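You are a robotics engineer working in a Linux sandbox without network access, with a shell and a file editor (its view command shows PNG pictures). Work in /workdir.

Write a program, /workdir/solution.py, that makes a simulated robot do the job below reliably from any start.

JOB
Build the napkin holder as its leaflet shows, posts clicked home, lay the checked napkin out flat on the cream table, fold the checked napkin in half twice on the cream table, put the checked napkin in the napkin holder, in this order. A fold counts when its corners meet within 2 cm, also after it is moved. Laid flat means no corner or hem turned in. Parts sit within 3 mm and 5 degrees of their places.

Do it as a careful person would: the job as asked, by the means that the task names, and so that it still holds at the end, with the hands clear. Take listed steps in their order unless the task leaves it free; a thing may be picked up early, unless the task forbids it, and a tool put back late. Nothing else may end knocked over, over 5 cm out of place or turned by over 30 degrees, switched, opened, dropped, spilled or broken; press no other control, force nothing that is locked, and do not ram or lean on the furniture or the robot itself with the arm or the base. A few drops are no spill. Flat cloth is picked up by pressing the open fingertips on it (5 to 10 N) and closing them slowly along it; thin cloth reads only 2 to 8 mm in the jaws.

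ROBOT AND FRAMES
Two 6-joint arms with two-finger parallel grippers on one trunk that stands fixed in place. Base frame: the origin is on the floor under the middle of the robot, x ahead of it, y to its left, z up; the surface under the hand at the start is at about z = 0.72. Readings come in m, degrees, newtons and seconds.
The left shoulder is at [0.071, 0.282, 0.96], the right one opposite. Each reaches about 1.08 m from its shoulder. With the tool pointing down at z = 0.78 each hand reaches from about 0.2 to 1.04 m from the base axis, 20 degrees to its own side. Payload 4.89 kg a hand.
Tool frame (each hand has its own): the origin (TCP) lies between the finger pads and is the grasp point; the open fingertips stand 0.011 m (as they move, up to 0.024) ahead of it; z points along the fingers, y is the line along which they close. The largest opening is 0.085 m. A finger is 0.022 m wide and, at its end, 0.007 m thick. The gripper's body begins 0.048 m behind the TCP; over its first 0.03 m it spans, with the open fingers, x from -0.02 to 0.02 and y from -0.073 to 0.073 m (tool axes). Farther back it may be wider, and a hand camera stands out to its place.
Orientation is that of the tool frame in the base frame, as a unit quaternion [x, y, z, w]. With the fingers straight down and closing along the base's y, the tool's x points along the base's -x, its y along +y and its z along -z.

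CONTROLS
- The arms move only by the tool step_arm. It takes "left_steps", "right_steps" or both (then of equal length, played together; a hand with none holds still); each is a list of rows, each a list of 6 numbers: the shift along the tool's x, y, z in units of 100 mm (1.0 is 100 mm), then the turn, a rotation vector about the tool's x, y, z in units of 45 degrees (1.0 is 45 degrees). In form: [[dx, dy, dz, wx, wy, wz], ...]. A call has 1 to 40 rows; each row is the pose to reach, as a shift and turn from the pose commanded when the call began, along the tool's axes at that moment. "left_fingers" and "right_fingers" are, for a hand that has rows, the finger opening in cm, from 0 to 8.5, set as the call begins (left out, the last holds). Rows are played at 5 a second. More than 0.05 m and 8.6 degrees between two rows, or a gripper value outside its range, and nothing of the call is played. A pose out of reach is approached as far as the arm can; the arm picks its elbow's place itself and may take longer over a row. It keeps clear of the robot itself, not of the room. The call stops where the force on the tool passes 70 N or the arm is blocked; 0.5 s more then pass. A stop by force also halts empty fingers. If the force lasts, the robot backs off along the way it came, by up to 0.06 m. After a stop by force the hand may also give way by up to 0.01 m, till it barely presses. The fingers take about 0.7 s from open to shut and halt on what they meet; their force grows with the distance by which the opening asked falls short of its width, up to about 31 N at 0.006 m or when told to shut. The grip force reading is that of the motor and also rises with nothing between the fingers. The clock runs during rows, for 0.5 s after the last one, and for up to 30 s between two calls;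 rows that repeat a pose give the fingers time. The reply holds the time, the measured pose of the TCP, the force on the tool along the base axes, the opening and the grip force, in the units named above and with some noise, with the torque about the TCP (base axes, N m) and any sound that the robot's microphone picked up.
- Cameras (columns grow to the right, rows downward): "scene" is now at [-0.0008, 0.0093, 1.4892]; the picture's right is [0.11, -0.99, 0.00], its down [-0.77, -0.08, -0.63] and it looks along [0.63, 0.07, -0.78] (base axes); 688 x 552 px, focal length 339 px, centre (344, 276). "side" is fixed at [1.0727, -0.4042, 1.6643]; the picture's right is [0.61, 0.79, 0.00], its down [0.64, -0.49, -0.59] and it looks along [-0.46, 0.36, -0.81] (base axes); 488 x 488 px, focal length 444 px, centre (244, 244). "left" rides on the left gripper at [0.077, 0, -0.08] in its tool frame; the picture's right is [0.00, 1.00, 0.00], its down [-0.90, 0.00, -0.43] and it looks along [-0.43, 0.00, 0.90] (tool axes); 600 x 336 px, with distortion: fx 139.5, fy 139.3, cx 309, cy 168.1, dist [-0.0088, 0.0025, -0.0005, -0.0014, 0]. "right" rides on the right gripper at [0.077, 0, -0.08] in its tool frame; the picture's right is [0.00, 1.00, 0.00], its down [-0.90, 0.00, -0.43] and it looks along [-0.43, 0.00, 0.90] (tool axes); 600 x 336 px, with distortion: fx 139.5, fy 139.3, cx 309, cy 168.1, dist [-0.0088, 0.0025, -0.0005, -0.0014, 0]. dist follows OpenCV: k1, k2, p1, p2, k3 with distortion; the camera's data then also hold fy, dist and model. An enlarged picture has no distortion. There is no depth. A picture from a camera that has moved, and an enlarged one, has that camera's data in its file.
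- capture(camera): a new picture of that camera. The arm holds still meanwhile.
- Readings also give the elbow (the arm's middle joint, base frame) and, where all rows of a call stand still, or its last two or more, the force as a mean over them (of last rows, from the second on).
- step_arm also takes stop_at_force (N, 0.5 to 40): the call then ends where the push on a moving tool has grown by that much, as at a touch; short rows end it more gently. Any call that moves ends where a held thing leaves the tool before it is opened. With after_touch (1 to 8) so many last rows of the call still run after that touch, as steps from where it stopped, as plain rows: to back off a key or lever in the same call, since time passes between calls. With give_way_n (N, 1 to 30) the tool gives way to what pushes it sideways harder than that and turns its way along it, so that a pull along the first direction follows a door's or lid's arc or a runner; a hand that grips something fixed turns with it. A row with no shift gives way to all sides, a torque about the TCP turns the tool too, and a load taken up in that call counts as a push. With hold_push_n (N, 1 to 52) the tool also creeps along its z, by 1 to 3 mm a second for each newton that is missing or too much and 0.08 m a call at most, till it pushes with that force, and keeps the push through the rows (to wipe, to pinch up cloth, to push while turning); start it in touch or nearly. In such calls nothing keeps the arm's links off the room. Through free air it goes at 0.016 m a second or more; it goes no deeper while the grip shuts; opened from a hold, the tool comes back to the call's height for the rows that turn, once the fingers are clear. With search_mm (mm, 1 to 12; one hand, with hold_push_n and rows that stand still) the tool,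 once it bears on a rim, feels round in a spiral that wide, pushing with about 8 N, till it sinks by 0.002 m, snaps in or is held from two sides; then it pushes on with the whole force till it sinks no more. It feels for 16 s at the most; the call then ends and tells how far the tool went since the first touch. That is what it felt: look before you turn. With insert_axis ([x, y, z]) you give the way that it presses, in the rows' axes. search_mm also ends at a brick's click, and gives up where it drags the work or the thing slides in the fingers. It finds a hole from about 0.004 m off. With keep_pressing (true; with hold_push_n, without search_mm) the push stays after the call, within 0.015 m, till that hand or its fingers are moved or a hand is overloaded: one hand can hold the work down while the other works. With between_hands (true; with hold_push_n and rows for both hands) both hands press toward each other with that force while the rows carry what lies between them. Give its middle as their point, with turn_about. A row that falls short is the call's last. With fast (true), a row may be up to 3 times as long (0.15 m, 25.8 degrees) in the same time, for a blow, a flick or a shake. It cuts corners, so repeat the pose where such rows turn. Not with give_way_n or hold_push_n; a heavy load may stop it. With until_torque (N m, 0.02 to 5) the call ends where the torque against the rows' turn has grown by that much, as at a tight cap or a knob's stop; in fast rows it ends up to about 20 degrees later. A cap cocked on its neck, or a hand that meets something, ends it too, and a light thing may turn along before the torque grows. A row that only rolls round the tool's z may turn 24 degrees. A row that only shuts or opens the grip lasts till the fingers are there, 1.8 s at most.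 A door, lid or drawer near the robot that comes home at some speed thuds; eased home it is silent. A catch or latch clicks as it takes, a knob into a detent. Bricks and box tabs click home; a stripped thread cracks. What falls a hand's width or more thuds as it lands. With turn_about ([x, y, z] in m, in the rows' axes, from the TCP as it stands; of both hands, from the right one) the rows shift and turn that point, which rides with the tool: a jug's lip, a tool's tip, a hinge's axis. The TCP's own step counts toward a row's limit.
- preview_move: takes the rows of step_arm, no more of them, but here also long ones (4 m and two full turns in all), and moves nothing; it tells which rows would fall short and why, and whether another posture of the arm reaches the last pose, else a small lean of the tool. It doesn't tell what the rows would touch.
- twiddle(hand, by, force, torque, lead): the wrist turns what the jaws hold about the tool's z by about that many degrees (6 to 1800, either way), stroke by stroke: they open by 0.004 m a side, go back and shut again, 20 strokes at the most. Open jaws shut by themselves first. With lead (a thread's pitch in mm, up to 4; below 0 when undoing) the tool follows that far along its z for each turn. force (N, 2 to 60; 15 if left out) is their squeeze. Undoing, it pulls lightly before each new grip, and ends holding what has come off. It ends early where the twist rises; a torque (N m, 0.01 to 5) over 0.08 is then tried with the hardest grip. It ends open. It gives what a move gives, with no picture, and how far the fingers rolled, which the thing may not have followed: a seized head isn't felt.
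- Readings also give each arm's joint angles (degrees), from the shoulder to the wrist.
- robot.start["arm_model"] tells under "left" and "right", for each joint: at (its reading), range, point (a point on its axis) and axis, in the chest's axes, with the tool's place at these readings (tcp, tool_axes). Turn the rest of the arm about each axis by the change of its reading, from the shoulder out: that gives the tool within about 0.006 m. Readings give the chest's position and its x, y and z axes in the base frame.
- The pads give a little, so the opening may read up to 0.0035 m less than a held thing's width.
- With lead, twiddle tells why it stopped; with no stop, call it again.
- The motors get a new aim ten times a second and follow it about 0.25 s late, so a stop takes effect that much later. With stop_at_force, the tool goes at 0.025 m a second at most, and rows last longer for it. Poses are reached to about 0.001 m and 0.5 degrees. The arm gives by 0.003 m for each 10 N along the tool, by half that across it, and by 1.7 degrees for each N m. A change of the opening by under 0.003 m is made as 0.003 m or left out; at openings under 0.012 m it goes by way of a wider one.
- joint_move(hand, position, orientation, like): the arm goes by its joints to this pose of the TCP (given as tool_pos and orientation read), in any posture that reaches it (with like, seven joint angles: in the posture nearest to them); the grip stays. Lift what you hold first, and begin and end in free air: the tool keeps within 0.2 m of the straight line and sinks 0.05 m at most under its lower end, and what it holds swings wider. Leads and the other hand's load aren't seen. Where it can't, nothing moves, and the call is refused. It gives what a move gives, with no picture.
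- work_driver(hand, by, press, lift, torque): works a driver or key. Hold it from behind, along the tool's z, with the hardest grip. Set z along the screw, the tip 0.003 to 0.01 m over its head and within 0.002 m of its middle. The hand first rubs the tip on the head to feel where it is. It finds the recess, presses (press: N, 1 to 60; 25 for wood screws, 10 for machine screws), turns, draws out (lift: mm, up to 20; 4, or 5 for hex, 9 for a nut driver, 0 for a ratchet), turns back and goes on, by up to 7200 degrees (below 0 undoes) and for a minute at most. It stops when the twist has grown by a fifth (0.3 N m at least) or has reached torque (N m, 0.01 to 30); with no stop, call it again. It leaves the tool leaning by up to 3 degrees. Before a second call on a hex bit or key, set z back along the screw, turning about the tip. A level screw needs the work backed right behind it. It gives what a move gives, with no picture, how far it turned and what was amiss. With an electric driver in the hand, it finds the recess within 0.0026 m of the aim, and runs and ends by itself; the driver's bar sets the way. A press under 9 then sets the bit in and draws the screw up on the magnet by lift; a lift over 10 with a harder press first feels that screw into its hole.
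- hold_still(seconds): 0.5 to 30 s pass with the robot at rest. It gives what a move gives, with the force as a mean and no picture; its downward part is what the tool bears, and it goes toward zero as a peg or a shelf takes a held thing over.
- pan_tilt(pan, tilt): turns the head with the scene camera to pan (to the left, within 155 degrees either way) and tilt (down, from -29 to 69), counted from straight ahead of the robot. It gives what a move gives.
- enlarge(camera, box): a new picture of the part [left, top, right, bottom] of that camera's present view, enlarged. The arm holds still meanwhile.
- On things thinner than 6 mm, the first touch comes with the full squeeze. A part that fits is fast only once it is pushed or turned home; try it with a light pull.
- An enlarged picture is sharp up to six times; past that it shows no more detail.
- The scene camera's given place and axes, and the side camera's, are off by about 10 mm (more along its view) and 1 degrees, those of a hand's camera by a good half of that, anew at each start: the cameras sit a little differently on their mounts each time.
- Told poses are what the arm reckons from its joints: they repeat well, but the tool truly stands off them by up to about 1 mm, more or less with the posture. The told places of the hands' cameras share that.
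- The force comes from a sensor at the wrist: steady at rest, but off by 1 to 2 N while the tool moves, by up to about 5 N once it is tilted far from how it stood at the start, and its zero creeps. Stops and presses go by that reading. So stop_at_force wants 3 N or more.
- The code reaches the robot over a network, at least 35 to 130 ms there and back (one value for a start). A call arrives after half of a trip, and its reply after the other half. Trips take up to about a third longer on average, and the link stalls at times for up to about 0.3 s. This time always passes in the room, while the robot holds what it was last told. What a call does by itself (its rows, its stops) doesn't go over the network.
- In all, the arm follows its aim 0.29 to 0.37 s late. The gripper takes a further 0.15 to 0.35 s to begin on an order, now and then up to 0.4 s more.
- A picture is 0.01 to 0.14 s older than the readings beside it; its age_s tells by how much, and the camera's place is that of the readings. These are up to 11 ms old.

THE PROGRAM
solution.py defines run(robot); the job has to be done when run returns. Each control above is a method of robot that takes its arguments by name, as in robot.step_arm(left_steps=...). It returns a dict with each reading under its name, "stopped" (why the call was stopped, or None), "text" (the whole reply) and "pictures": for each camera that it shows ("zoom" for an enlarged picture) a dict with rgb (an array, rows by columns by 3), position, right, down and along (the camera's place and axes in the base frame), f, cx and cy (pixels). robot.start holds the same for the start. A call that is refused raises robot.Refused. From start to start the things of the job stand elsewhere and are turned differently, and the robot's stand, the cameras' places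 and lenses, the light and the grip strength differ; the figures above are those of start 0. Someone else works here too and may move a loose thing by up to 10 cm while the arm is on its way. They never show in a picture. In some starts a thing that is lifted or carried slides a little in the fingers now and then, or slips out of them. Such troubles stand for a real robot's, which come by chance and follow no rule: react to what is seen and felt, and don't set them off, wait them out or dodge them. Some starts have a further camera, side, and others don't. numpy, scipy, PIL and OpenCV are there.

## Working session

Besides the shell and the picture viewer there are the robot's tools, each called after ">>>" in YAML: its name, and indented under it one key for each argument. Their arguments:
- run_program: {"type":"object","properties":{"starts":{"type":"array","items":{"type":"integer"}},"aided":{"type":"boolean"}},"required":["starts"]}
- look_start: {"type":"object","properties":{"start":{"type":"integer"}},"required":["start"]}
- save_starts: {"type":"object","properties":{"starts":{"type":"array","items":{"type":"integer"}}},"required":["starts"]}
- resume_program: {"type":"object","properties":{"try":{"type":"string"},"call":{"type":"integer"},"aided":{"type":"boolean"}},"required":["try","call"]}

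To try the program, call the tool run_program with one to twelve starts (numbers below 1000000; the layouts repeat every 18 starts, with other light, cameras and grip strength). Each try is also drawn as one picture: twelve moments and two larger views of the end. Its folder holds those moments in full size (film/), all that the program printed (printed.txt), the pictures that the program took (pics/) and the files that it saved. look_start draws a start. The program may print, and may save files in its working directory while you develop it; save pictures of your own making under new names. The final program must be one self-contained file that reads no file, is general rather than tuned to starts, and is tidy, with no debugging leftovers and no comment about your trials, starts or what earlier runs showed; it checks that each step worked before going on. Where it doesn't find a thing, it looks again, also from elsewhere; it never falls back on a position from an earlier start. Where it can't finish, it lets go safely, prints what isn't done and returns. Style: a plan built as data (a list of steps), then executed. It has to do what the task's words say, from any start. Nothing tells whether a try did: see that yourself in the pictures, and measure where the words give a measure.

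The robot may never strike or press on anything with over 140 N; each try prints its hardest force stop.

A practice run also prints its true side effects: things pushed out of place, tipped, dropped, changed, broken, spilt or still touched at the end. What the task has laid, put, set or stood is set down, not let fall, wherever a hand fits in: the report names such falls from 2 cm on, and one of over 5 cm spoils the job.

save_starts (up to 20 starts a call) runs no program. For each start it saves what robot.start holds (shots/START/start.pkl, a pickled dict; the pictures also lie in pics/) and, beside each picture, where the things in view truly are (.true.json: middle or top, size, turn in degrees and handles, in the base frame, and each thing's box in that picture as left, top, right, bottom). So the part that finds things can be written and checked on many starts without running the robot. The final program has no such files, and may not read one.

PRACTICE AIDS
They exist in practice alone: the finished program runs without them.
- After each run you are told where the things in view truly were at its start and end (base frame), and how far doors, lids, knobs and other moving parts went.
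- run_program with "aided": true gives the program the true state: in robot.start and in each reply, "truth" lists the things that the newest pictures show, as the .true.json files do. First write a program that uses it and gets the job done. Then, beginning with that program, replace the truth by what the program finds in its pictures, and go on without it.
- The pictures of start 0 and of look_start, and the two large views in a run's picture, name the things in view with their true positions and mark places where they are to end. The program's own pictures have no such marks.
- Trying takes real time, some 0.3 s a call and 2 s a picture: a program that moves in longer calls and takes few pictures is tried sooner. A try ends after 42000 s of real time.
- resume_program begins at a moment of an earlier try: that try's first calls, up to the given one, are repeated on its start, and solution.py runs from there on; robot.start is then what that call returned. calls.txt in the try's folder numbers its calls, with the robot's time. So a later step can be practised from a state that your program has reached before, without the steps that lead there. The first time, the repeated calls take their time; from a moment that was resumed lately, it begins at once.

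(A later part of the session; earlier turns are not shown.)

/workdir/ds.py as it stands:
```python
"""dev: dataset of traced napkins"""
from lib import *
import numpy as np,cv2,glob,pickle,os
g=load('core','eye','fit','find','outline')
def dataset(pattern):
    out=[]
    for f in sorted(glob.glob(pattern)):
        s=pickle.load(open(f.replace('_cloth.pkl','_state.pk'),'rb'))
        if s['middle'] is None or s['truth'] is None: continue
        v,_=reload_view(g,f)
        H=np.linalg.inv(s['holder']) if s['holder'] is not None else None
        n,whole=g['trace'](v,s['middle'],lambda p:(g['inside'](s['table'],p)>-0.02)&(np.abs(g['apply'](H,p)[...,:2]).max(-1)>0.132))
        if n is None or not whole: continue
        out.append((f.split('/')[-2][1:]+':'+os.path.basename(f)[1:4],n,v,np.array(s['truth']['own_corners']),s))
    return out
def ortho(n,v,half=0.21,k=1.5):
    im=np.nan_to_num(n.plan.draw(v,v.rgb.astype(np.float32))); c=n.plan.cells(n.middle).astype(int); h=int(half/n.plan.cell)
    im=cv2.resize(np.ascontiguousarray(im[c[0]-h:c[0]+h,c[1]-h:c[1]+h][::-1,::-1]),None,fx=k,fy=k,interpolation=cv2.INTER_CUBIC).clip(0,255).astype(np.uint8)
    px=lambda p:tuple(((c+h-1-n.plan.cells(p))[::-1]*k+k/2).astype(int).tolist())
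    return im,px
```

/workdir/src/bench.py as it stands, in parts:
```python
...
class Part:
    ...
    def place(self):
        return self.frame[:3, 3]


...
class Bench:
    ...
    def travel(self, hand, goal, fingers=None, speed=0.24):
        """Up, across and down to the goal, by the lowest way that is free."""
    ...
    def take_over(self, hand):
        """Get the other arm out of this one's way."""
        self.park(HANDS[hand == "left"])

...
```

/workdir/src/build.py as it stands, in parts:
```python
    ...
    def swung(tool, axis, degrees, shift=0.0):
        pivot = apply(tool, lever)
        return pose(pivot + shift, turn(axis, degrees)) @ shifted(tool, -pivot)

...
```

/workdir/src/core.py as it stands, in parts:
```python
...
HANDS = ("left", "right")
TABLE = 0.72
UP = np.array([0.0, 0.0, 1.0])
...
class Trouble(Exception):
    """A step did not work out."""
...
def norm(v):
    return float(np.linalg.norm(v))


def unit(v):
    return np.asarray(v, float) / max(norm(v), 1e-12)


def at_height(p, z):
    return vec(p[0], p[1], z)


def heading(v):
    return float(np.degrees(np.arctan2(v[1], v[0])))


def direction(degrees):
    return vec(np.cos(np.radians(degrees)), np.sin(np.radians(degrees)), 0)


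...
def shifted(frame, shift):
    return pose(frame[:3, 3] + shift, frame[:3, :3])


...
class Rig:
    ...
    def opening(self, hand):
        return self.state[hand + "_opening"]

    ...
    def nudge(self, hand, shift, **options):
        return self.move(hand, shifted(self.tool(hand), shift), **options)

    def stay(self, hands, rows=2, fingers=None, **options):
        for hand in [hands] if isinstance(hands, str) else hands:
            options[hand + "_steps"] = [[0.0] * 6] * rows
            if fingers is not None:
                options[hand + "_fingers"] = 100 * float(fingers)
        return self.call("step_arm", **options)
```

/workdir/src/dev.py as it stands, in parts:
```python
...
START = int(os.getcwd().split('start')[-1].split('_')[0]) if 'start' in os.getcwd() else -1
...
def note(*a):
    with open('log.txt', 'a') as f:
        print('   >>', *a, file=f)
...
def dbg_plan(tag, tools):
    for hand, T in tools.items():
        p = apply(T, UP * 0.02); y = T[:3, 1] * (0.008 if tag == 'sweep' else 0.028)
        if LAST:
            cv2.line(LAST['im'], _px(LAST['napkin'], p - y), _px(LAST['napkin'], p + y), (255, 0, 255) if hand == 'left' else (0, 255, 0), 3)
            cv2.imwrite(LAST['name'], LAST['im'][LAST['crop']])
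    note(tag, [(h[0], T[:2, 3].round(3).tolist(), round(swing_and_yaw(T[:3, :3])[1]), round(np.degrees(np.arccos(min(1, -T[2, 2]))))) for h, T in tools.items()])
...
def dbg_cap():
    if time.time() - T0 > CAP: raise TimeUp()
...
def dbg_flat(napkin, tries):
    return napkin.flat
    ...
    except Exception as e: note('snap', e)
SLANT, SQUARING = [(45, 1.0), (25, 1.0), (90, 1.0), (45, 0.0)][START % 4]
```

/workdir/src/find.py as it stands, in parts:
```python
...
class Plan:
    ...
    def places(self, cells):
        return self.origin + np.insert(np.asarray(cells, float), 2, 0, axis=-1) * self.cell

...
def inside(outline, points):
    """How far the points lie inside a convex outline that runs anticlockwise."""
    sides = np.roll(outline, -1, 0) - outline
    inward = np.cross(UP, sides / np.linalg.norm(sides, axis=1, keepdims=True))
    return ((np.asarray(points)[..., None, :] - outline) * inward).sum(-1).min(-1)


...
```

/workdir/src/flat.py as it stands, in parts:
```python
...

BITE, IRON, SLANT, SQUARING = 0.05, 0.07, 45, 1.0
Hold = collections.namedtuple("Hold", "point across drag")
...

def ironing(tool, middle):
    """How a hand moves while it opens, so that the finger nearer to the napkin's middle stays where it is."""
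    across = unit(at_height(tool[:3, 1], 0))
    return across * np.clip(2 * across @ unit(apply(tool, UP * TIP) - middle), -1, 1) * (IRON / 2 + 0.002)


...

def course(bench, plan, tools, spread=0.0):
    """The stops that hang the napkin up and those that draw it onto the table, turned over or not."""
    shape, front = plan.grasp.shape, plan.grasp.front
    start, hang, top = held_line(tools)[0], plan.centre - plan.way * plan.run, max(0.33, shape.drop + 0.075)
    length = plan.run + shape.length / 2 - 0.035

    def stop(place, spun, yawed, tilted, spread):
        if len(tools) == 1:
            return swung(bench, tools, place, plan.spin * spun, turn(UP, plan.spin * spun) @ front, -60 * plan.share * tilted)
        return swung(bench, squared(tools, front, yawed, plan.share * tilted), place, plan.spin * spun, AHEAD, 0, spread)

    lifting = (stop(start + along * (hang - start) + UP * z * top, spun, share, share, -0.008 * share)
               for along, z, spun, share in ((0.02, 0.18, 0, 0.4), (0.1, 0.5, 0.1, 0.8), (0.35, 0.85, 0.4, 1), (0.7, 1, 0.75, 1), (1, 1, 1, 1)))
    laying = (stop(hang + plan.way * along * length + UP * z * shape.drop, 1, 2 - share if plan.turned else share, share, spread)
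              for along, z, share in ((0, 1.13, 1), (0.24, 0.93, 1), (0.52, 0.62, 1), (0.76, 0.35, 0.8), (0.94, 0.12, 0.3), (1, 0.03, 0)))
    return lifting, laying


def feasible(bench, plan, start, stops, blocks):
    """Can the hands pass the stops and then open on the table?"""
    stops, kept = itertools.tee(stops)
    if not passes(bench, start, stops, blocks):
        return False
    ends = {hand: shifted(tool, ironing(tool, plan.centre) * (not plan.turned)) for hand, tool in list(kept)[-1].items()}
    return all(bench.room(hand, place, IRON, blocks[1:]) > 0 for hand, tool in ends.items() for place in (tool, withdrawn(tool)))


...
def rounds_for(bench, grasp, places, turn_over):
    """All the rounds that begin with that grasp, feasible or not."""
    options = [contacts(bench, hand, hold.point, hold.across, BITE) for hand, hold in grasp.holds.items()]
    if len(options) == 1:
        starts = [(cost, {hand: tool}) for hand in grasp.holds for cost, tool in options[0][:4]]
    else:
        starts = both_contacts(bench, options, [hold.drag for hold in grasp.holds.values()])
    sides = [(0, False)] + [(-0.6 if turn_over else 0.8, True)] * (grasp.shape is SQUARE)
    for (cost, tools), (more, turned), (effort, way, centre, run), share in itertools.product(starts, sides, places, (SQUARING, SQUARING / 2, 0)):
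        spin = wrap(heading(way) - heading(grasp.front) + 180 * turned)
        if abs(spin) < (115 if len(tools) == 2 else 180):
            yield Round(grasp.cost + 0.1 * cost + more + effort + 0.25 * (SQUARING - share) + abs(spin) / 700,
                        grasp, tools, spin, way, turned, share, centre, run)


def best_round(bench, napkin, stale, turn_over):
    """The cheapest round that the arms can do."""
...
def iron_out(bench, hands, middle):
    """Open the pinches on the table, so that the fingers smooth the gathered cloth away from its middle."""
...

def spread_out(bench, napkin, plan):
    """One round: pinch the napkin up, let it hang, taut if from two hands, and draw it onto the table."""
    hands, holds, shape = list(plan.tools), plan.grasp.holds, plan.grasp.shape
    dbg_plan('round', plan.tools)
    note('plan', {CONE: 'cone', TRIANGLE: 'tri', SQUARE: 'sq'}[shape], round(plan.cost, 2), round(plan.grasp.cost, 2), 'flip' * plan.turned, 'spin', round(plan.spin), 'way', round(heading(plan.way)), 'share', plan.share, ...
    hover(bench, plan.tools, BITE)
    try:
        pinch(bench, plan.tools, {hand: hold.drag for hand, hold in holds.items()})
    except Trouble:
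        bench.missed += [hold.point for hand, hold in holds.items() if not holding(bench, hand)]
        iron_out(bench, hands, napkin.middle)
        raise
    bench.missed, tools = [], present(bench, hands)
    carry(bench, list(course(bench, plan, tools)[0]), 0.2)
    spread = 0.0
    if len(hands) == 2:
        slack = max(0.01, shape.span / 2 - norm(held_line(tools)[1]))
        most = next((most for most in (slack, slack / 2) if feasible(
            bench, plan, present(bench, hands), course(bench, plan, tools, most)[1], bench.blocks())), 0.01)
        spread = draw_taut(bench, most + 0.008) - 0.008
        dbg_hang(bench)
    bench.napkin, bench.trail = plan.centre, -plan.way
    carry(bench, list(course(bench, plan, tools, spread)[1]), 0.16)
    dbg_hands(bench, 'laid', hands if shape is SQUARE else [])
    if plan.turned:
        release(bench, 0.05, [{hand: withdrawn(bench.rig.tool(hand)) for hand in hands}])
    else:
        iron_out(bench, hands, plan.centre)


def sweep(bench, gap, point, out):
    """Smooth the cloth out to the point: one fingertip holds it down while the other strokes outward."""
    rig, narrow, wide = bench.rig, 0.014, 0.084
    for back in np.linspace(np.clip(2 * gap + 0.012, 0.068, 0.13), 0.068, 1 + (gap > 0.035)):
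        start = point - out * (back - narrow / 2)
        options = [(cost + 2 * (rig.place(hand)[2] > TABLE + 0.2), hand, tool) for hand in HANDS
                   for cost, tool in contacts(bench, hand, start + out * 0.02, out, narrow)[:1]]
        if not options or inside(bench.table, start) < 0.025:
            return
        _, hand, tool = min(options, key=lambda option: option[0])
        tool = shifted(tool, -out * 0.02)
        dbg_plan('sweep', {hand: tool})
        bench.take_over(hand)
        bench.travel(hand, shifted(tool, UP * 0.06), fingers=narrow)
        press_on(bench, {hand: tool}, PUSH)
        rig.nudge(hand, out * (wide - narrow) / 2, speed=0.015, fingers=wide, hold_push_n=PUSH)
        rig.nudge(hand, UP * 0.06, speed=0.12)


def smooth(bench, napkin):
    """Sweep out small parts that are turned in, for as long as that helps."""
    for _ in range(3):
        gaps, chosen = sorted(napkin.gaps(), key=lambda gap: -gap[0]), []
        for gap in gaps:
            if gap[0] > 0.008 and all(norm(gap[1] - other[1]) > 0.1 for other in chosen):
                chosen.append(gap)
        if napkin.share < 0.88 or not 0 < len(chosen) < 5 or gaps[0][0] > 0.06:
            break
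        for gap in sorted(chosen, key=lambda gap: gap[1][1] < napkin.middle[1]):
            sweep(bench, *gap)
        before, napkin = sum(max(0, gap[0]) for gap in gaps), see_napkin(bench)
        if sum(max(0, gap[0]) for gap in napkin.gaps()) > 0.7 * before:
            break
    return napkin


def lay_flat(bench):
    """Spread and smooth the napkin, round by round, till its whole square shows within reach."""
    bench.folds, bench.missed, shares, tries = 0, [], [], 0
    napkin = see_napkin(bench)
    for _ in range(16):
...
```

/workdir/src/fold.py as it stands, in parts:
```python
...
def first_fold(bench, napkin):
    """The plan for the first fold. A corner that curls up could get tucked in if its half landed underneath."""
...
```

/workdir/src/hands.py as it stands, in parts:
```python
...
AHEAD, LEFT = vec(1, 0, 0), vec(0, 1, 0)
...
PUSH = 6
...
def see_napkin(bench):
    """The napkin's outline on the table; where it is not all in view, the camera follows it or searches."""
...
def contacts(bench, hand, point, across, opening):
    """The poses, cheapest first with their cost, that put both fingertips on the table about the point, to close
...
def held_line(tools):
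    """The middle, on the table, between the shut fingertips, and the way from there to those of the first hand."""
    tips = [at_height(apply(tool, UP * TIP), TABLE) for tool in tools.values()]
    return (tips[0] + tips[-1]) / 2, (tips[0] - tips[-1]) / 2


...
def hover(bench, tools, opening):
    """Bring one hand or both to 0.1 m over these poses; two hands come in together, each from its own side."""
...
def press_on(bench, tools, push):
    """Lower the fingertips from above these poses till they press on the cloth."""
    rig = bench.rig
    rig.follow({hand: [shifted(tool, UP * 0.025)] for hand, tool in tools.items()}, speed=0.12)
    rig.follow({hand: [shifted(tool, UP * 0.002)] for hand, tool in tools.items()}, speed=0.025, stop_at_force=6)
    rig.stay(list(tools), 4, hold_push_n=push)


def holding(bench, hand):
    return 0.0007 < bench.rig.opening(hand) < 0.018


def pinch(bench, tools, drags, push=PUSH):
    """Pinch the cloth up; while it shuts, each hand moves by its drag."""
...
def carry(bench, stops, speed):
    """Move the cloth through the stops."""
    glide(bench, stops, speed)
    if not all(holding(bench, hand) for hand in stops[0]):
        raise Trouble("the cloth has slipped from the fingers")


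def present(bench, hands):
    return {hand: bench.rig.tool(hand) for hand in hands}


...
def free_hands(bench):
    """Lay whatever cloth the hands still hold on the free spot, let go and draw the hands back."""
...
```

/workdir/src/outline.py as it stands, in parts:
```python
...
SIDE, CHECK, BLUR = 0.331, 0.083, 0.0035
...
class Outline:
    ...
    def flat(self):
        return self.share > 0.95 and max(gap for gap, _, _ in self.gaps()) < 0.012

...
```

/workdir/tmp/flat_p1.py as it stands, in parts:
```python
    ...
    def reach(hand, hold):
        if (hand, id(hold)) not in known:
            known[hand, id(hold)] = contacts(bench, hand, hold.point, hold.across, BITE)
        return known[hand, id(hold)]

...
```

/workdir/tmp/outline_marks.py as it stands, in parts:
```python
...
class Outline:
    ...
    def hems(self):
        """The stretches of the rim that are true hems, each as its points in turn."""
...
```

```bash
cd /workdir && cp src/flat.py tmp/flat_059.py
python3 - <<'EOF'
s = open('src/flat.py').read()
a, b = s.index('BITE, IRON'), s.index('def ironing')
s = s[:a] + '''BITE, IRON, ONE_LAYER = 0.05, 0.07, 0.0022
FINE, LIGHT, FLIP = (0.02, 0.04), 3, True
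Hold = collections.namedtuple("Hold", "point across drag")
Drape = collections.namedtuple("Drape", "drop span length width")
CONE, TRIANGLE, SQUARE = Drape(0.42, 0, 0.45, 0.18), Drape(0.235, 0.42, 0.25, 0.46), Drape(0.3, 0.29, SIDE, SIDE)
Grasp = collections.namedtuple("Grasp", "cost shape holds front bite apex", defaults=(BITE, None))
Round = collections.namedtuple("Round", "cost grasp tools spin way turned centre run")


def beak_hold(tip, inset=0.028):
    """A pinch that folds the tip along its middle."""
    if inset is None and tip.angle > 68:
        return Hold(at_height(tip.place - tip.out * 0.034, TABLE), -tip.out, -tip.out * 0.02)
    return Hold(at_height(tip.place - tip.out * (inset or 0.028), TABLE), np.cross(UP, tip.out), np.zeros(3))


def hem_grasps(bench, cost, tips, front, apex=None):
    """The napkin hangs open from the two ends of a hem, the better the nearer to them it is held."""
    inset, bite = (0.028, BITE) if bench.missed else FINE
    for order in (tips, tips[::-1]):
        if unit(order[0].place - order[1].place)[1] > -0.25:
            hand = next((hand for hand, tip in zip(HANDS, order) if tip is apex), None)
            yield Grasp(cost, SQUARE, {hand: beak_hold(tip, inset) for hand, tip in zip(HANDS, order)}, front, bite, hand)


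def square_grasps(bench, napkin):
    """What is turned in should hang at the bottom."""
    corners = napkin.corners
    tips = [napkin.tip(unit(corner - corners.mean(0))) for corner in corners]
    gaps = [norm(tip.place - corner) + max(0, abs(tip.angle - 90) - 12) / 1200 for tip, corner in zip(tips, corners)]
    for k in range(4):
        if max(gaps[k], gaps[k - 1]) < 0.085:
            yield from hem_grasps(bench, 16 * (gaps[k] + gaps[k - 1]), (tips[k], tips[k - 1]), unit(corners[k] - corners[k - 3]))


def triangle_grasps(bench, napkin, ends):
    """Where the napkin lies folded from corner to corner, its short sides are hems."""
    up = unit(np.cross(UP, ends[0].place - ends[1].place))
    up *= np.sign(up @ (napkin.middle - ends[0].place))
    apex = napkin.tip(up)
    for end, other in (ends, ends[::-1]):
        side = apex.place - end.place
        if side @ up > 0.165 and apex.angle < 115 and 0.24 < norm(side) < 0.35:
            front = unit(np.cross(UP, side))
            yield from hem_grasps(bench, 0.7 + 6 * abs(SIDE - norm(side)) + max(0, end.angle - 55) / 60, (apex, end),
                                  front * np.sign(front @ (end.place - other.place)), apex)


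def grasps_on(bench, napkin, stale):
    """The ways to take the napkin, best first. Hung from a tip it becomes a cone with a corner at each end, and hung
    from these a triangle. When the last rounds have gained nothing, it all begins anew."""
    found = list(square_grasps(bench, napkin)) if napkin.share > 0.56 else []
    ways = [direction(angle) for angle in range(0, 360, 10)]
    longest = max(ways, key=lambda way: np.ptp(napkin.rim @ way))
    ends = [napkin.tip(way) for way in (longest, -longest)]
    chord = ends[0].place - ends[1].place
    if norm(chord) > 0.36:
        holds = dict(zip(HANDS, map(beak_hold, sorted(ends, key=lambda end: -end.place[1]))))
        found += [Grasp(1.9 + 8 * max(0, 0.42 - norm(chord)), TRIANGLE, holds, unit(np.cross(UP, chord)) * sense) for sense in (1, -1)]
        found += triangle_grasps(bench, napkin, ends) if 0.38 < napkin.share < 0.65 else []
    knot = napkin.plan.places(np.argwhere(napkin.stripes).mean(0)) if napkin.stripes.any() else napkin.middle
    for tip in {tuple(tip.place.round(2)): tip for tip in map(napkin.tip, ways)}.values():
        free = norm(tip.place - knot) if bench.trail is None else (tip.place - napkin.middle) @ bench.trail
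        cost = 3.6 - 4 * min(free, 0.2) + max(0, tip.angle - 85) / 60 - 4 * stale
        found += [Grasp(cost, CONE, {hand: beak_hold(tip)}, tip.out) for hand in HANDS]
    found = [grasp._replace(cost=grasp.cost + sum(0.4 * (norm(hold.point - place) < 0.02) for hold in grasp.holds.values() for place in bench.missed))
             for grasp in found if all(inside(bench.table, hold.point + np.outer((-0.03, 0.03), hold.across)).min() > 0.008
                                       for hold in grasp.holds.values())]
    return sorted(found, key=lambda grasp: grasp.cost)


''' + s[b:]
a, b = s.index('def course'), s.index('def feasible')
s = s[:a] + '''def course(bench, plan, tools, spread=0.0):
    """The stops that hang the napkin up and those that draw it onto the table."""
    shape, start, hang = plan.grasp.shape, held_line(tools)[0], plan.centre - plan.way * plan.run
    top, length = max(0.33, shape.drop + 0.075), plan.run + shape.length / 2 - 0.025
    lifting = (swung(bench, tools, start + along * (hang - start) + UP * z * top, plan.spin * spun, AHEAD, 0, -0.006)
               for along, z, spun in ((0.02, 0.18, 0), (0.1, 0.5, 0.1), (0.35, 0.85, 0.4), (0.7, 1, 0.75), (1, 1, 1)))
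    laying = (swung(bench, tools, hang + plan.way * along * length + UP * z * shape.drop, plan.spin, AHEAD, 0, spread)
              for along, z in ((0, 1.13), (0.24, 0.93), (0.52, 0.62), (0.76, 0.35), (0.94, 0.12), (1, 0.02)))
    return lifting, laying


''' + s[b:]
s = s.replace('''    options = [contacts(bench, hand, hold.point, hold.across, BITE) for''', '''    options = [contacts(bench, hand, hold.point, hold.across, grasp.bite) for''')
s = s.replace('''    sides = [(0, False)] + [(-0.6 if turn_over else 0.8, True)] * (grasp.shape is SQUARE)
    for (cost, tools), (more, turned), (effort, way, centre, run), share in itertools.product(starts, sides, places, (SQUARING, SQUARING / 2, 0)):''',
'''    sides = [(0, False)] + [(-0.6 if turn_over else 0.8, True)] * (grasp.shape is SQUARE)
    for (cost, tools), (more, turned), (effort, way, centre, run) in itertools.product(starts, sides, places):''')
s = s.replace('''effort + 0.25 * (SQUARING - share) + abs(spin) / 700,
                        grasp, tools, spin, way, turned, share, centre, run)''', '''effort + abs(spin) / 700, grasp, tools, spin, way, turned, centre, run)''')
a, b = s.index('def spread_out'), s.index('    carry(bench, list(course(bench, plan, tools)[0])')
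s = s[:a] + '''def take_up(bench, napkin, plan):
    """Pinch the napkin; of a triangle's two apexes only one may get between the fingers."""
    grasp, tools = plan.grasp, plan.tools
    drags = {hand: hold.drag for hand, hold in grasp.holds.items()}
    hover(bench, tools, grasp.bite)
    try:
        pinch(bench, tools, drags, LIGHT if grasp.apex else PUSH)
        for push in (2.5, 2):
            if grasp.apex and bench.rig.opening(grasp.apex) > ONE_LAYER:
                iron_out(bench, [grasp.apex], napkin.middle)
                bench.rig.stay(grasp.apex, 3, fingers=grasp.bite)
                pinch(bench, {grasp.apex: tools[grasp.apex]}, {grasp.apex: drags[grasp.apex]}, push)
    except Trouble:
        bench.missed += [hold.point for hand, hold in grasp.holds.items() if not holding(bench, hand)]
        iron_out(bench, list(tools), napkin.middle)
        raise
    bench.missed = []
    return present(bench, tools)


def spread_out(bench, napkin, plan):
    """One round: pinch the napkin up, let it hang, taut if from two hands, and draw it onto the table."""
    hands, shape = list(plan.tools), plan.grasp.shape
    dbg_plan('round', plan.tools)
    note('plan', {CONE: 'cone', TRIANGLE: 'tri', SQUARE: 'sq'}[shape], round(plan.cost, 2), round(plan.grasp.cost, 2), 'flip' * plan.turned, 'apex' * bool(plan.grasp.apex), plan.grasp.apex, 'bite', plan.grasp.bite, 'spin', round(plan.spin), 'way', round(heading(plan.way)), 'run', round(plan.run - shape.length / 2, 2), plan.centre[:2])
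    tools = take_up(bench, napkin, plan)
''' + s[s.index('    carry(bench, list(course(bench, plan, tools)[0])'):]
a = s.index('def sweep')
s = s[:a] + '''def sweep(bench, gap, point, out):
    """Smooth the cloth out to the point: one fingertip holds it down while the other strokes outward."""
    rig, narrow, wide = bench.rig, 0.014, 0.084
    start = point - out * (np.clip(2 * gap + 0.012, 0.068, 0.13) - narrow / 2)
    options = [(cost + 2 * (rig.place(hand)[2] > TABLE + 0.2), hand, tool) for hand in HANDS
               for cost, tool in contacts(bench, hand, start + out * 0.02, out, narrow)[:1]]
    if options and inside(bench.table, start) > 0.025:
        _, hand, tool = min(options, key=lambda option: option[0])
        tool = shifted(tool, -out * 0.02)
        dbg_plan('sweep', {hand: tool})
        bench.take_over(hand)
        bench.travel(hand, shifted(tool, UP * 0.06), fingers=narrow)
        press_on(bench, {hand: tool}, PUSH)
        rig.nudge(hand, out * (wide - narrow) / 2, speed=0.015, fingers=wide, hold_push_n=PUSH)
        rig.nudge(hand, UP * 0.06, speed=0.12)


def smooth(bench, napkin):
    """Sweep all the corners out, then whatever is still turned in, for as long as that helps."""
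    least, before = -1, np.inf
    while napkin.share > 0.8:
        gaps = napkin.gaps()
        missing, chosen = sum(max(0, gap[0]) for gap in gaps), [gap for gap in gaps[:4] if gap[0] > least]
        worst = max((gap for gap in gaps[4:] if all(norm(gap[1] - other[1]) > 0.1 for other in chosen)), key=lambda gap: gap[0])
        chosen += [worst] * (worst[0] > 0.01)
        if not chosen or missing > 0.75 * before:
            break
        for gap in sorted(chosen, key=lambda gap: gap[1][1] < napkin.middle[1]):
            sweep(bench, *gap)
        napkin, least, before = see_napkin(bench), 0.007, missing
    return napkin


def lay_flat(bench):
    """Spread and smooth the napkin, round by round, till its whole square shows within reach."""
    bench.folds, bench.missed, shares = 0, [], []
    napkin = see_napkin(bench)
    for _ in range(24):
        dbg_cap()
        if dbg_flat(napkin, 0) and inside(bench.table, napkin.rim).min() > 0 and first_fold(bench, napkin) is not None:
            bench.seen = napkin
            return
        stale = len(shares) > 4 and max(shares[-4:]) < min(0.75, shares[-5] + 0.05)
        try:
            spread_out(bench, napkin, best_round(bench, napkin, stale, FLIP and napkin.share > 0.8 and not napkin.flat))
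            napkin = smooth(bench, see_napkin(bench))
        except Trouble as trouble:
            note('TROUBLE', trouble)
            free_hands(bench)
            napkin = see_napkin(bench)
        shares = [napkin.share] if stale else shares + [napkin.share]
    raise Trouble("the napkin does not come flat")
'''
s = s.replace("chosen += [worst] * (worst[0] > 0.01)", "chosen += [worst] if worst[0] > 0.01 else []")
open('src/flat.py', 'w').write(s)
s = open('src/dev.py').read()
s = s[:s.index('SLANT, SQUARING')] + '''FINE = [(0.028, 0.05), (0.02, 0.04), (None, 0.04)][START % 3]
FLIP, LIGHT = START // 3 % 2 == 0, (3, 4.5)[START // 6 % 2]
note('VARIANT', FINE, FLIP, LIGHT)
'''
open('src/dev.py', 'w').write(s)
EOF
cat mock.py | head -80; cat tmp/tr.py; grep -n "def get_bearings" -A62 src/build.py
```

```text
"""offline kinematic mock of the cloth stage, for all layouts"""
import sys,os,pickle,time,traceback
sys.path.insert(0,'/workdir'); import lib
os.chdir('/workdir/tmp/mock')
g=lib.load('core','eye','fit','find','outline','bench','build','hands','room','flat','fold','dev','main'); globals().update(g); g['DETAIL']=False
BASES={0:(.67,.046),1:(.79,.045),2:(.84,.045),3:(.69,.045),4:(.59,-.355),5:(.74,-.005),6:(.64,-.105),7:(.44,-.105),8:(.69,-.055),9:(.49,.145),10:(.84,-.305),11:(.84,-.205),13:(.89,.045),14:(.59,-.455),15:(.84,-.055),16:(.54,-.005)}
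class Robot:
    class Refused(Exception): pass
    def __init__(s,n):
        s.start=pickle.load(open(f'/workdir/shots/{n}/start.pkl','rb')); s.base=vec(*BASES[n],TABLE); s.holder=s.base.copy()
        s.T={h:pose(s.start[h+'_tool_pos'],Rotation.from_quat(s.start[h+'_orientation']).as_matrix()) for h in HANDS}; s.o={h:.085 for h in HANDS}; s.t=0
        s.mount={h:np.linalg.inv(s.T[h])@camera_frame(s.start['pictures'][h]) for h in HANDS}
        s.cloth=(s.base+(0,.4,0),20,.17,.13,0); s.bad=[]; s.minapart=1
    def reply(s,**k):
        r=dict(t=s.t,text='',stopped=None,**k)
        for h in HANDS: r.update({h+'_tool_pos':s.T[h][:3,3].copy(),h+'_orientation':Rotation.from_matrix(s.T[h][:3,:3]).as_quat(),h+'_opening':s.o[h],h+'_ft_force':[0,0,0],h+'_gripper_force':0})
        return r
    def step_arm(s,**k):
        T0={h:s.T[h].copy() for h in HANDS}; n=max(len(k.get(h+'_steps',[])) for h in HANDS)
        for i in range(n):
            for h in HANDS:
                if h+'_steps' not in k: continue
                r=np.array(k[h+'_steps'][i]); T=T0[h]@pose(r[:3]/10,rotation(r[3:]*np.pi/4)); d,a=gap_between(s.T[h],T)
                if d>.05 or a>8.6: s.bad.append(('row',h,round(d,3),round(a,1)))
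                s.T[h]=T; m=s.bench.rig.arms[h].margin(T)
                if m<2: s.bad.append((s.stage,h,T[:3,3].round(2).tolist(),round(m)))
                else:
                    b=hand_balls(round(s.o[h],3)).copy(); b[:,:3]=apply(T,b[:,:3]); rr=room_around(b,s.bench.blocks()[1:])
                    if rr<0.001: s.bad.append((s.stage,h,'room',T[:3,3].round(2).tolist(),round(rr,3)))
            if all(s.bench.rig.arms[h].solve(s.T[h]) is not None for h in HANDS):
                a=apart(s.bench,s.T)
                if a<0.0: s.bad.append((s.stage,'apart',round(a,3)))
            if k.get('stop_at_force')==3 and 'left_steps' in k and norm((s.T['left']-s.T['right'])[:3,3])>(.39 if s.cloth[3]<.1 else .26): break
        for h in HANDS:
            if h+'_fingers' in k: s.o[h]=max(k[h+'_fingers']/100,.002)
        s.t+=n/5+.6
        return s.reply()
    def enlarge(s,camera,box):
        C=s.T[camera]@s.mount[camera]; l,t,r,b=box; z=min(600/(r-l),332/(b-t)); f=139.5*z; cx=300-((l+r)/2-309)*z; cy=166-((t+b)/2-168)*z
        u,v=np.meshgrid(np.arange(600)+.5,np.arange(332)+.5); d=np.dstack([(u-cx)/f,(v-cy)/f,np.ones_like(u)])@C[:3,:3].T
        P=C[:3,3]+d*((TABLE-C[2,3])/np.minimum(d[...,2],-1e-3))[...,None]; Q=P-s.base
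        im=np.zeros((332,600,3))+(90,60,30); im[(Q[...,0]>-.245)&(Q[...,0]<.435)&(Q[...,1]<.66)]=(220,200,170)
        im[(Q[...,0]>.15)&(Q[...,1]<.05)&(Q[...,1]>-.4)]=(200,200,205); im[(abs(Q[...,1]+.77)<.13)&(abs(Q[...,0])<.1)]=(200,60,50)
        im[np.abs(P-s.bench.holder[:3,3])[...,:2].max(-1)<.127]=(80,75,72)
        c,yaw,a,b,cut=s.cloth; L=(P-c)@turn(UP,yaw); m=(abs(L[...,0])<a/2+.003)&(abs(L[...,1])<b/2+.003)&(L[...,0]+L[...,1]<(a+b)/2+.01-cut)
        im[m]=(70,110,170); im[m&((abs(wrap(L[...,0],.083))<.003)|(abs(wrap(L[...,1],.083))<.003))&(np.abs(L[...,:2]).max(-1)<.162)&(np.abs(L[...,:2]).min(-1)<.12)]=(205,200,215)
        return s.reply(pictures={'zoom':dict(rgb=im.astype(np.uint8),position=C[:3,3],right=C[:3,0],down=C[:3,1],along=C[:3,2],f=f,cx=cx,cy=cy)})
def test(n):
    r=Robot(n); b=r.bench=Bench(r); B=r.base; open('log.txt','w'); said=[]
    g['note']=lambda *a: said.append(' '.join(map(str,a))) if a[0] in('plan','TROUBLE') else None
    g['dbg']=g['dbg_cloth']=lambda *a:None
    b.holder=pose(B+UP*.012-AHEAD*(.09 if B[0]>.78 else 0)); b.fitted={s:(POST if s[0]=='post' else SLAT) for s in SEATS}; b.back=B[0]+.147
    b.table=np.array([B+vec(x,y,0) for x,y in((-.245,-1.2),(.32,-1.2),(.32,.66),(-.245,.66))]); b.napkin=r.cloth[0]
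    for e in b.eyes.values(): e.white=np.log(vec(232,212,182))-np.log(vec(232,212,182)).mean()
    g['check_holder']=lambda *a:None
    def pull(bench,seat,shift): bench.holder=shifted(bench.holder,shift)
    g['pull_holder']=pull
    def wrapf(name,before,after):
        o=ORIG.setdefault(name,g[name])
        def w(*a):
            r.stage=name; before(*a); x=o(*a); after(*a); r.stage='after '+name; return x
        g[name]=w
    nop=lambda *a:None; r.k=0; r.next=None
    def sp(bench,nap,plan):
        sh=plan.grasp.shape; w=heading(plan.way); r.k+=sh is SQUARE
        r.cloth=(plan.centre,w,.42,.07,0) if sh is CONE else (plan.centre+plan.way*.1,w-45,.328,.328,.33) if sh is TRIANGLE else (plan.centre,w+2,.328,.328,.1*(r.k==1))
    def fo(bench,nap,plan,*a): r.next=plan and (plan.centre,heading(plan.way),.156,.331 if bench.folds==0 else .156,0)
    def st(*a): r.next=(at_height(b.holder[:3,3],TABLE),0,.16,.16,0)
    def rel(*a):
        if r.next: r.cloth,r.next=r.next,None
    wrapf('spread_out',nop,sp); wrapf('fold',fo,nop); wrapf('put_away',st,nop); wrapf('release',nop,rel)
    r.stage='start'; t=time.time()
    try:
        for h in HANDS: b.park(h)
        for step in PLAN[9:]: g[step.action.__name__](b)
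        res='ok'
    except Trouble as e: res=f'{step.name}: {e}'
    seen={}
    for x in r.bad: seen.setdefault(x[:3] if x[2]=='room' else x[:2],x)
    print(n,BASES[n],res,'spot',None if b.spot is None else b.spot[:2].round(2),'holder',b.holder[:2,3].round(2),'t',round(r.t),'cpu',round(time.time()-t),len(r.bad),list(seen.values())[:5],''.join('\n      '+x for x in said[-int(os.environ.get('N',6)):]),flush=True)
"planner on recorded states"
import sys; sys.path.insert(0,'/workdir')
import ds,types,time,pickle,cv2
from ds import *
G=load('core','eye','fit','find','outline','bench','build','hands','room','flat'); ds.g.update(G); globals().update(G)
D=sum((dataset(p) for p in sys.argv[1:]),[]); ims=[];L=[]
for name,n,v,c,s in D:
    b=Bench(types.SimpleNamespace(start=pickle.load(open('shots/0/start.pkl','rb'))))
    b.table,b.holder,b.spot,b.trail=s['table'],s['holder'],s['spot'],s['trail']; b.back,b.back_end=s['back']; b.fitted={k:(POST if k[0]=='post' else SLAT) for k in SEATS}; b.missed=[]
    im,px=ortho(n,v,half=.23,k=1.2); t=time.time()
    for p in c: cv2.circle(im,px(p),3,(255,0,0),-1)
    if n.share>.45: cv2.polylines(im,[np.array([px(p) for p in n.corners])],True,(0,160,0),1)
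    try:
        p=best_round(b,n,False,False)
        for hand,h in p.grasp.holds.items(): cv2.line(im,px(h.point-h.across*.025),px(h.point+h.across*.025),(255,0,255) if hand=='left' else (0,255,0),3)
        txt=f"{p.grasp.shape.drop} {p.grasp.cost:.1f} {p.cost:.1f} sp{p.spin:.0f} w{heading(p.way):.0f} s{p.share} r{p.run-p.grasp.shape.length/2:.2f} {'F'*p.turned}"
    except Trouble: txt='none'
    cv2.putText(im,txt+f' {time.time()-t:.0f}s',(3,im.shape[0]-5),0,0.38,(0,0,0),1)
    ims.append(im);L.append(name[8:])
sheet(ims,7,'out',1,L)
45:def get_bearings(bench):
46-    rig = bench.rig
47-    rig.follow({hand: [shifted(rig.tool(hand), UP * max(0, 1.1 - rig.place(hand)[2]))] for hand in HANDS})
48-    locate_plate(bench)
49-    bench.back = bench.holder[0, 3] + SLAB.half[0] + 0.02
50-    for hand in HANDS:
51-        calibrate(bench, hand)
52-    bench.view("right", area(bench.holder[:3, 3] + vec(-0.08, 0.05, 0), 0.01), 0.55)
53-    view = bench.eyes["right"].look()
54-    bench.table = find_table(view, bench.holder)
55-    plan = Plan(bench.holder[:3, 3], 0.7, 0.005, TABLE + 0.02)
56-    heap = plan.places(np.argwhere(ndimage.binary_opening(plan.draw(view, colour_maps(view)["napkin"]) > 0.5)))
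57-    heap = heap[inside(bench.table, heap) > 0]
58-    if len(heap):
59-        bench.napkin = at_height((heap.min(0) + heap.max(0)) / 2, TABLE)
60-        bench.heap = block(bench.napkin, np.ptp(heap, axis=0) / 2 + (0, 0, 0.07))
61-    note('table', bench.table, 'heap', bench.heap and (bench.heap[0][:3, 3], bench.heap[1]))
62-    take_stock(bench)
63-
64-
65-def track_holder(bench, views, span=0.006, held=()):
66-    """Fit the holder anew in views that show enough of it; tells whether it is about where it was thought to be."""
67-    whole, others = holder_shape(frozenset(bench.fitted)), [(part.shape, part.frame) for part in bench.loose] + list(held)
68-
69-    def fit(guess):
70-        values, share = fit_edges(views, whole, lambda v: (shifted(slid(guess, v), UP * v[3]), None),
71-                                  (0.005, 0.005, 1.5, 0.0005), np.geomspace(span, 0.001, 5), others)
72-        return slid(guess, values), share
73-
74-    holder, share = best_around(fit, bench.holder, span) if span > 0.01 else fit(bench.holder)
75-    note('holder', (holder - bench.holder)[:2, 3] * 1000, round(heading(holder[:3, 0]), 1), round(share, 2))
76-    dbg(views[-1], 'holder', (whole, holder), *held)
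77-    if share > 0.55:
78-        bench.holder = holder
79-    return share > 0.55
80-
81-
82-def holder_box(bench):
83-    return apply(bench.holder, SLAB.corners + SIGNS * (0.02, 0.02, 0.025) + UP * 0.025)
84-
85-
86-def check_holder(bench, hand=None):
87-    """Look at the holder from above, and search for it if it has been moved."""
88-    for _ in range(2):
89-        view = bench.view(hand or bench.nearer_hand(bench.holder[:3, 3]), holder_box(bench), 0.36)
90-        if track_holder(bench, [view], 0.02):
91-            return view
92-        locate_plate(bench)
93-    raise Trouble("the holder does not show clearly")
94-
95-
96-@functools.cache
97-def holder_shape(seats):
98-    boxes = list(PLATE.boxes)
99-    for seat in seats:
100-        frame, shape = SEATS[seat], POST if seat[0] == "post" else SLAT
101-        boxes += list(np.c_[apply(frame, shape.boxes[:, :3]), shape.boxes[:, 3:] @ np.abs(frame[:3, :3]).T])
102-    return Shape(boxes)
103-
104-
105-def take_stock(bench):
106-    """Find the holder and all loose parts anew, from as many places as it takes."""
107-    bench.loose = []
```

```bash
cd /workdir && cat runs/059_start56/printed.txt | head; cut -c1-200 runs/059_start56/log.txt | head -30; grep -n "def find_plate" -B32 -A42 src/find.py
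```

```text
find the base and its parts: the base does not show
find the base and its parts: the base does not show
find the base and its parts: the base does not show
Not done: find the base and its parts; click the far left post home; click the far right post home; click the near left post home; click the near right post home; slide the left slat in; slide the right slat in; slide the near slat in; slide the far slat in; make room for the napkin; lay the napkin out flat; fold the napkin in half; fold the napkin in half again; put the napkin in the holder; take the hands away
   >> STEP find the base and its parts 0
#1 t=1.8 real=2 step_arm {'left_steps': 2, 'right_steps': 2} | l [0.5244, 0.1986, 1.0999] F[0.1, 0.1, 0.3] o=0.0851 g=0.0 | r [0.5309, -0.1784, 1.1003] F[0.0, -0.2, 0.0] o=0.0851 g=0.0 
#2 t=5.1 real=5 step_arm {'left_steps': 13} | l [0.3298, 0.7503, 1.0798] F[0.2, -0.5, 0.3] o=0.0851 g=0.0 
#3 t=6.4 real=7 step_arm {'right_steps': 3, 'right_fingers': 8.5} | r [0.4998, -0.2001, 1.1992] F[0.1, 0.1, 0.1] o=0.0851 g=0.1 
#4 t=6.4 real=8 enlarge {'camera': 'right', 'box': [0, 0, 600, 336]} 
#5 t=8.0 real=9 step_arm {'right_steps': 4, 'right_fingers': 8.5} | r [0.501, -0.3506, 1.2013] F[1.1, -0.4, 0.2] o=0.0851 g=0.0 
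#6 t=8.0 real=10 enlarge {'camera': 'right', 'box': [0, 0, 600, 336]} 
#7 t=11.2 real=13 step_arm {'right_steps': 8, 'right_fingers': 8.5} | r [0.4995, -0.0002, 1.1989] F[0.7, -0.4, 0.0] o=0.0851 g=0.0 
#8 t=11.2 real=14 enlarge {'camera': 'right', 'box': [0, 0, 600, 336]} 
#9 t=14.3 real=17 step_arm {'right_steps': 7, 'right_fingers': 8.5} | r [0.5005, -0.2989, 1.1989] F[0.0, -0.2, -0.1] o=0.0851 g=0.1 
#10 t=14.3 real=18 enlarge {'camera': 'right', 'box': [0, 0, 600, 336]} 
#11 t=16.7 real=20 step_arm {'right_steps': 7, 'right_fingers': 8.5} | r [0.4985, -0.6003, 1.2005] F[-0.1, -0.2, -0.1] o=0.0851 g=0.1 
#12 t=16.7 real=21 enlarge {'camera': 'right', 'box': [0, 0, 600, 336]} 
#13 t=21.4 real=26 step_arm {'right_steps': 15, 'right_fingers': 8.5} | r [0.4992, 0.0995, 1.1989] F[0.3, -0.3, 0.0] o=0.0851 g=0.1 
#14 t=21.4 real=27 enlarge {'camera': 'right', 'box': [0, 0, 600, 336]} 
   >> TROUBLE the base does not show
   >> STEP find the base and its parts 27
#15 t=23.3 real=29 step_arm {'left_steps': 1, 'right_steps': 1} | l [0.3302, 0.7499, 1.1001] F[-0.3, 0.0, 0.1] o=0.0851 g=0.1 | r [0.4992, 0.0996, 1.1989] F[0.3, -0.6, 0.0] o=0.0851 g=0.1 
#16 t=25.4 real=32 step_arm {'right_steps': 7, 'right_fingers': 8.5} | r [0.5005, -0.2001, 1.1989] F[0.8, -0.3, 0.1] o=0.0851 g=0.0 
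#17 t=25.4 real=33 enlarge {'camera': 'right', 'box': [0, 0, 600, 336]} 
#18 t=27.0 real=35 step_arm {'right_steps': 4, 'right_fingers': 8.5} | r [0.5008, -0.3501, 1.2011] F[0.9, -0.1, 0.1] o=0.0851 g=0.0 
#19 t=27.0 real=36 enlarge {'camera': 'right', 'box': [0, 0, 600, 336]} 
#20 t=29.5 real=38 step_arm {'right_steps': 8, 'right_fingers': 8.5} | r [0.4996, 0.0008, 1.1989] F[0.8, -0.7, -0.3] o=0.0851 g=0.1 
#21 t=29.5 real=39 enlarge {'camera': 'right', 'box': [0, 0, 600, 336]} 
#22 t=31.7 real=42 step_arm {'right_steps': 7, 'right_fingers': 8.5} | r [0.4998, -0.2998, 1.1985] F[0.1, 0.0, 0.0] o=0.0851 g=0.1 
#23 t=31.7 real=43 enlarge {'camera': 'right', 'box': [0, 0, 600, 336]} 
#24 t=33.9 real=46 step_arm {'right_steps': 7, 'right_fingers': 8.5} | r [0.5009, -0.6005, 1.2004] F[0.4, -0.1, 0.2] o=0.0851 g=0.0 
#25 t=33.9 real=46 enlarge {'camera': 'right', 'box': [0, 0, 600, 336]} 
#26 t=37.7 real=50 step_arm {'right_steps': 15, 'right_fingers': 8.5} | r [0.4992, 0.1007, 1.1982] F[0.4, -0.4, -0.1] o=0.0851 g=0.1 
#27 t=37.7 real=51 enlarge {'camera': 'right', 'box': [0, 0, 600, 336]} 
58-def lookup(view, mask, points, unseen):
59-    pixels = np.rint(view.project(points)).astype(int)
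60-    shown = ((pixels >= 0) & (pixels < mask.shape[::-1])).all(-1)
61-    return np.where(shown, mask[pixels[..., 1] * shown, pixels[..., 0] * shown], unseen)
62-
63-
64-def resting(shape, axes, place):
65-    """The frame of the shape with these axes as it rests on the given point."""
66-    return pose(place - UP * (shape.corners @ axes.T)[:, 2].min(), axes)
67-
68-
69-def match_outline(view, mask, shape, axes, places, yaws, backdrop=None):
70-    """The resting frame, over the places and yaws, whose outline best fits the mask, and its score."""
71-    half = np.abs(axes) @ shape.half
72-    spots = [np.linspace(-h + 0.002, h - 0.002, 2 if h < 0.01 else 3 if h < 0.05 else 7) for h in half[:2]]
73-    inner = np.array(list(itertools.product(*spots, (0.003, 2 * half[2] - 0.003))))
74-    gap = 0.004 + min(half[:2]) / 6
75-    rim = np.array([(x, side * (half[1] + gap), 0) for x in spots[0][::2] for side in (-1, 1)]
76-                   + [(side * (half[0] + gap), y, 0) for y in spots[1] for side in (-1, 1)])
77-    best = (-1.0, None)
78-    for yaw in yaws if len(places) else ():
79-        spin = turn(UP, yaw)
80-        around = places[:, None] + rim @ spin.T
81-        outer = np.minimum(lookup(view, mask, around, 0.3), lookup(view, mask, around + UP * 2 * half[2], 0.3))
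82-        if backdrop is not None:
83-            outer = np.maximum(outer, 1 - lookup(view, backdrop, around, 0.3))
84-        scores = lookup(view, mask, places[:, None] + inner @ spin.T, 0.4).mean(1) - 0.6 * outer.mean(1)
85-        if scores.max() > best[0]:
86-            best = (float(scores.max()), resting(shape, spin @ axes, places[scores.argmax()]))
87-    return best
88-
89-
90:def find_plate(view):
91-    """The frame of the middle of the plate's top, or None."""
92-    maps, plan = colour_maps(view), Plan(view.place, 0.9, 0.01)
93-    solid = cv2.blur(np.nan_to_num(plan.draw(view, maps[PLATE])), (13, 13)) > 0.75
94-    places = plan.places(np.argwhere(solid))
95-    for _ in range(3):
96-        score, frame = match_outline(view, maps[PLATE], SLAB, np.eye(3), places, range(0, 90, 5), maps["table"])
97-        if score < 0.3:
98-            break
99-        frame, share = best_around(lambda guess: fit_flat([view], PLATE, guess, (0.012, 0.008, 0.005, 0.003)), frame, 0.02)
100-        if share > 0.4:
101-            return frame
102-        places = places[np.linalg.norm(places - frame[:3, 3], axis=1) > 0.12]
103-    return None
104-
105-
106-def find_table(view, holder):
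107-    """The corners, anticlockwise, of the part of the table top that reaches to just behind the plate."""
108-    plan = Plan(holder[:3, 3], 0.9, 0.005)
109-    bare = ndimage.binary_opening(plan.draw(view, colour_maps(view)["table"]) > 0.5, iterations=3)
110-    bare[int(plan.cells(holder[:3, 3] + 0.32)[0]):] = False
111-    labels, _ = ndimage.label(bare)
112-    near = np.linalg.norm(plan.grid() - holder[:3, 3], axis=2) < 0.22
113-    cells = np.argwhere(np.isin(labels, labels[near & bare])).astype(np.float32)
114-    if len(cells) < 1000:
115-        raise Trouble("the table does not show")
116-    box = cv2.boxPoints(cv2.minAreaRect(cells))
117-    return plan.places(cv2.convexHull(box)[:, 0])
118-
119-
120-def inside(outline, points):
121-    """How far the points lie inside a convex outline that runs anticlockwise."""
122-    sides = np.roll(outline, -1, 0) - outline
123-    inward = np.cross(UP, sides / np.linalg.norm(sides, axis=1, keepdims=True))
124-    return ((np.asarray(points)[..., None, :] - outline) * inward).sum(-1).min(-1)
125-
126-
127-LYING, FLAT = turn((0, 1, 0), 90), turn((1, 0, 0), 90)
128-RESTS = {POST: [(LYING, range(yaw, yaw + 45, 9)) for yaw in (0, 45, 90, 135)] + [(np.eye(3), range(0, 90, 9))],
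129-         SLAT: [(np.eye(3), range(0, 180, 3)), (FLAT, range(0, 180, 3))]}
130-END_FOR_END = pose(vec(0, 0, 0), turn((1, 0, 0), 180))
131-
132-
```

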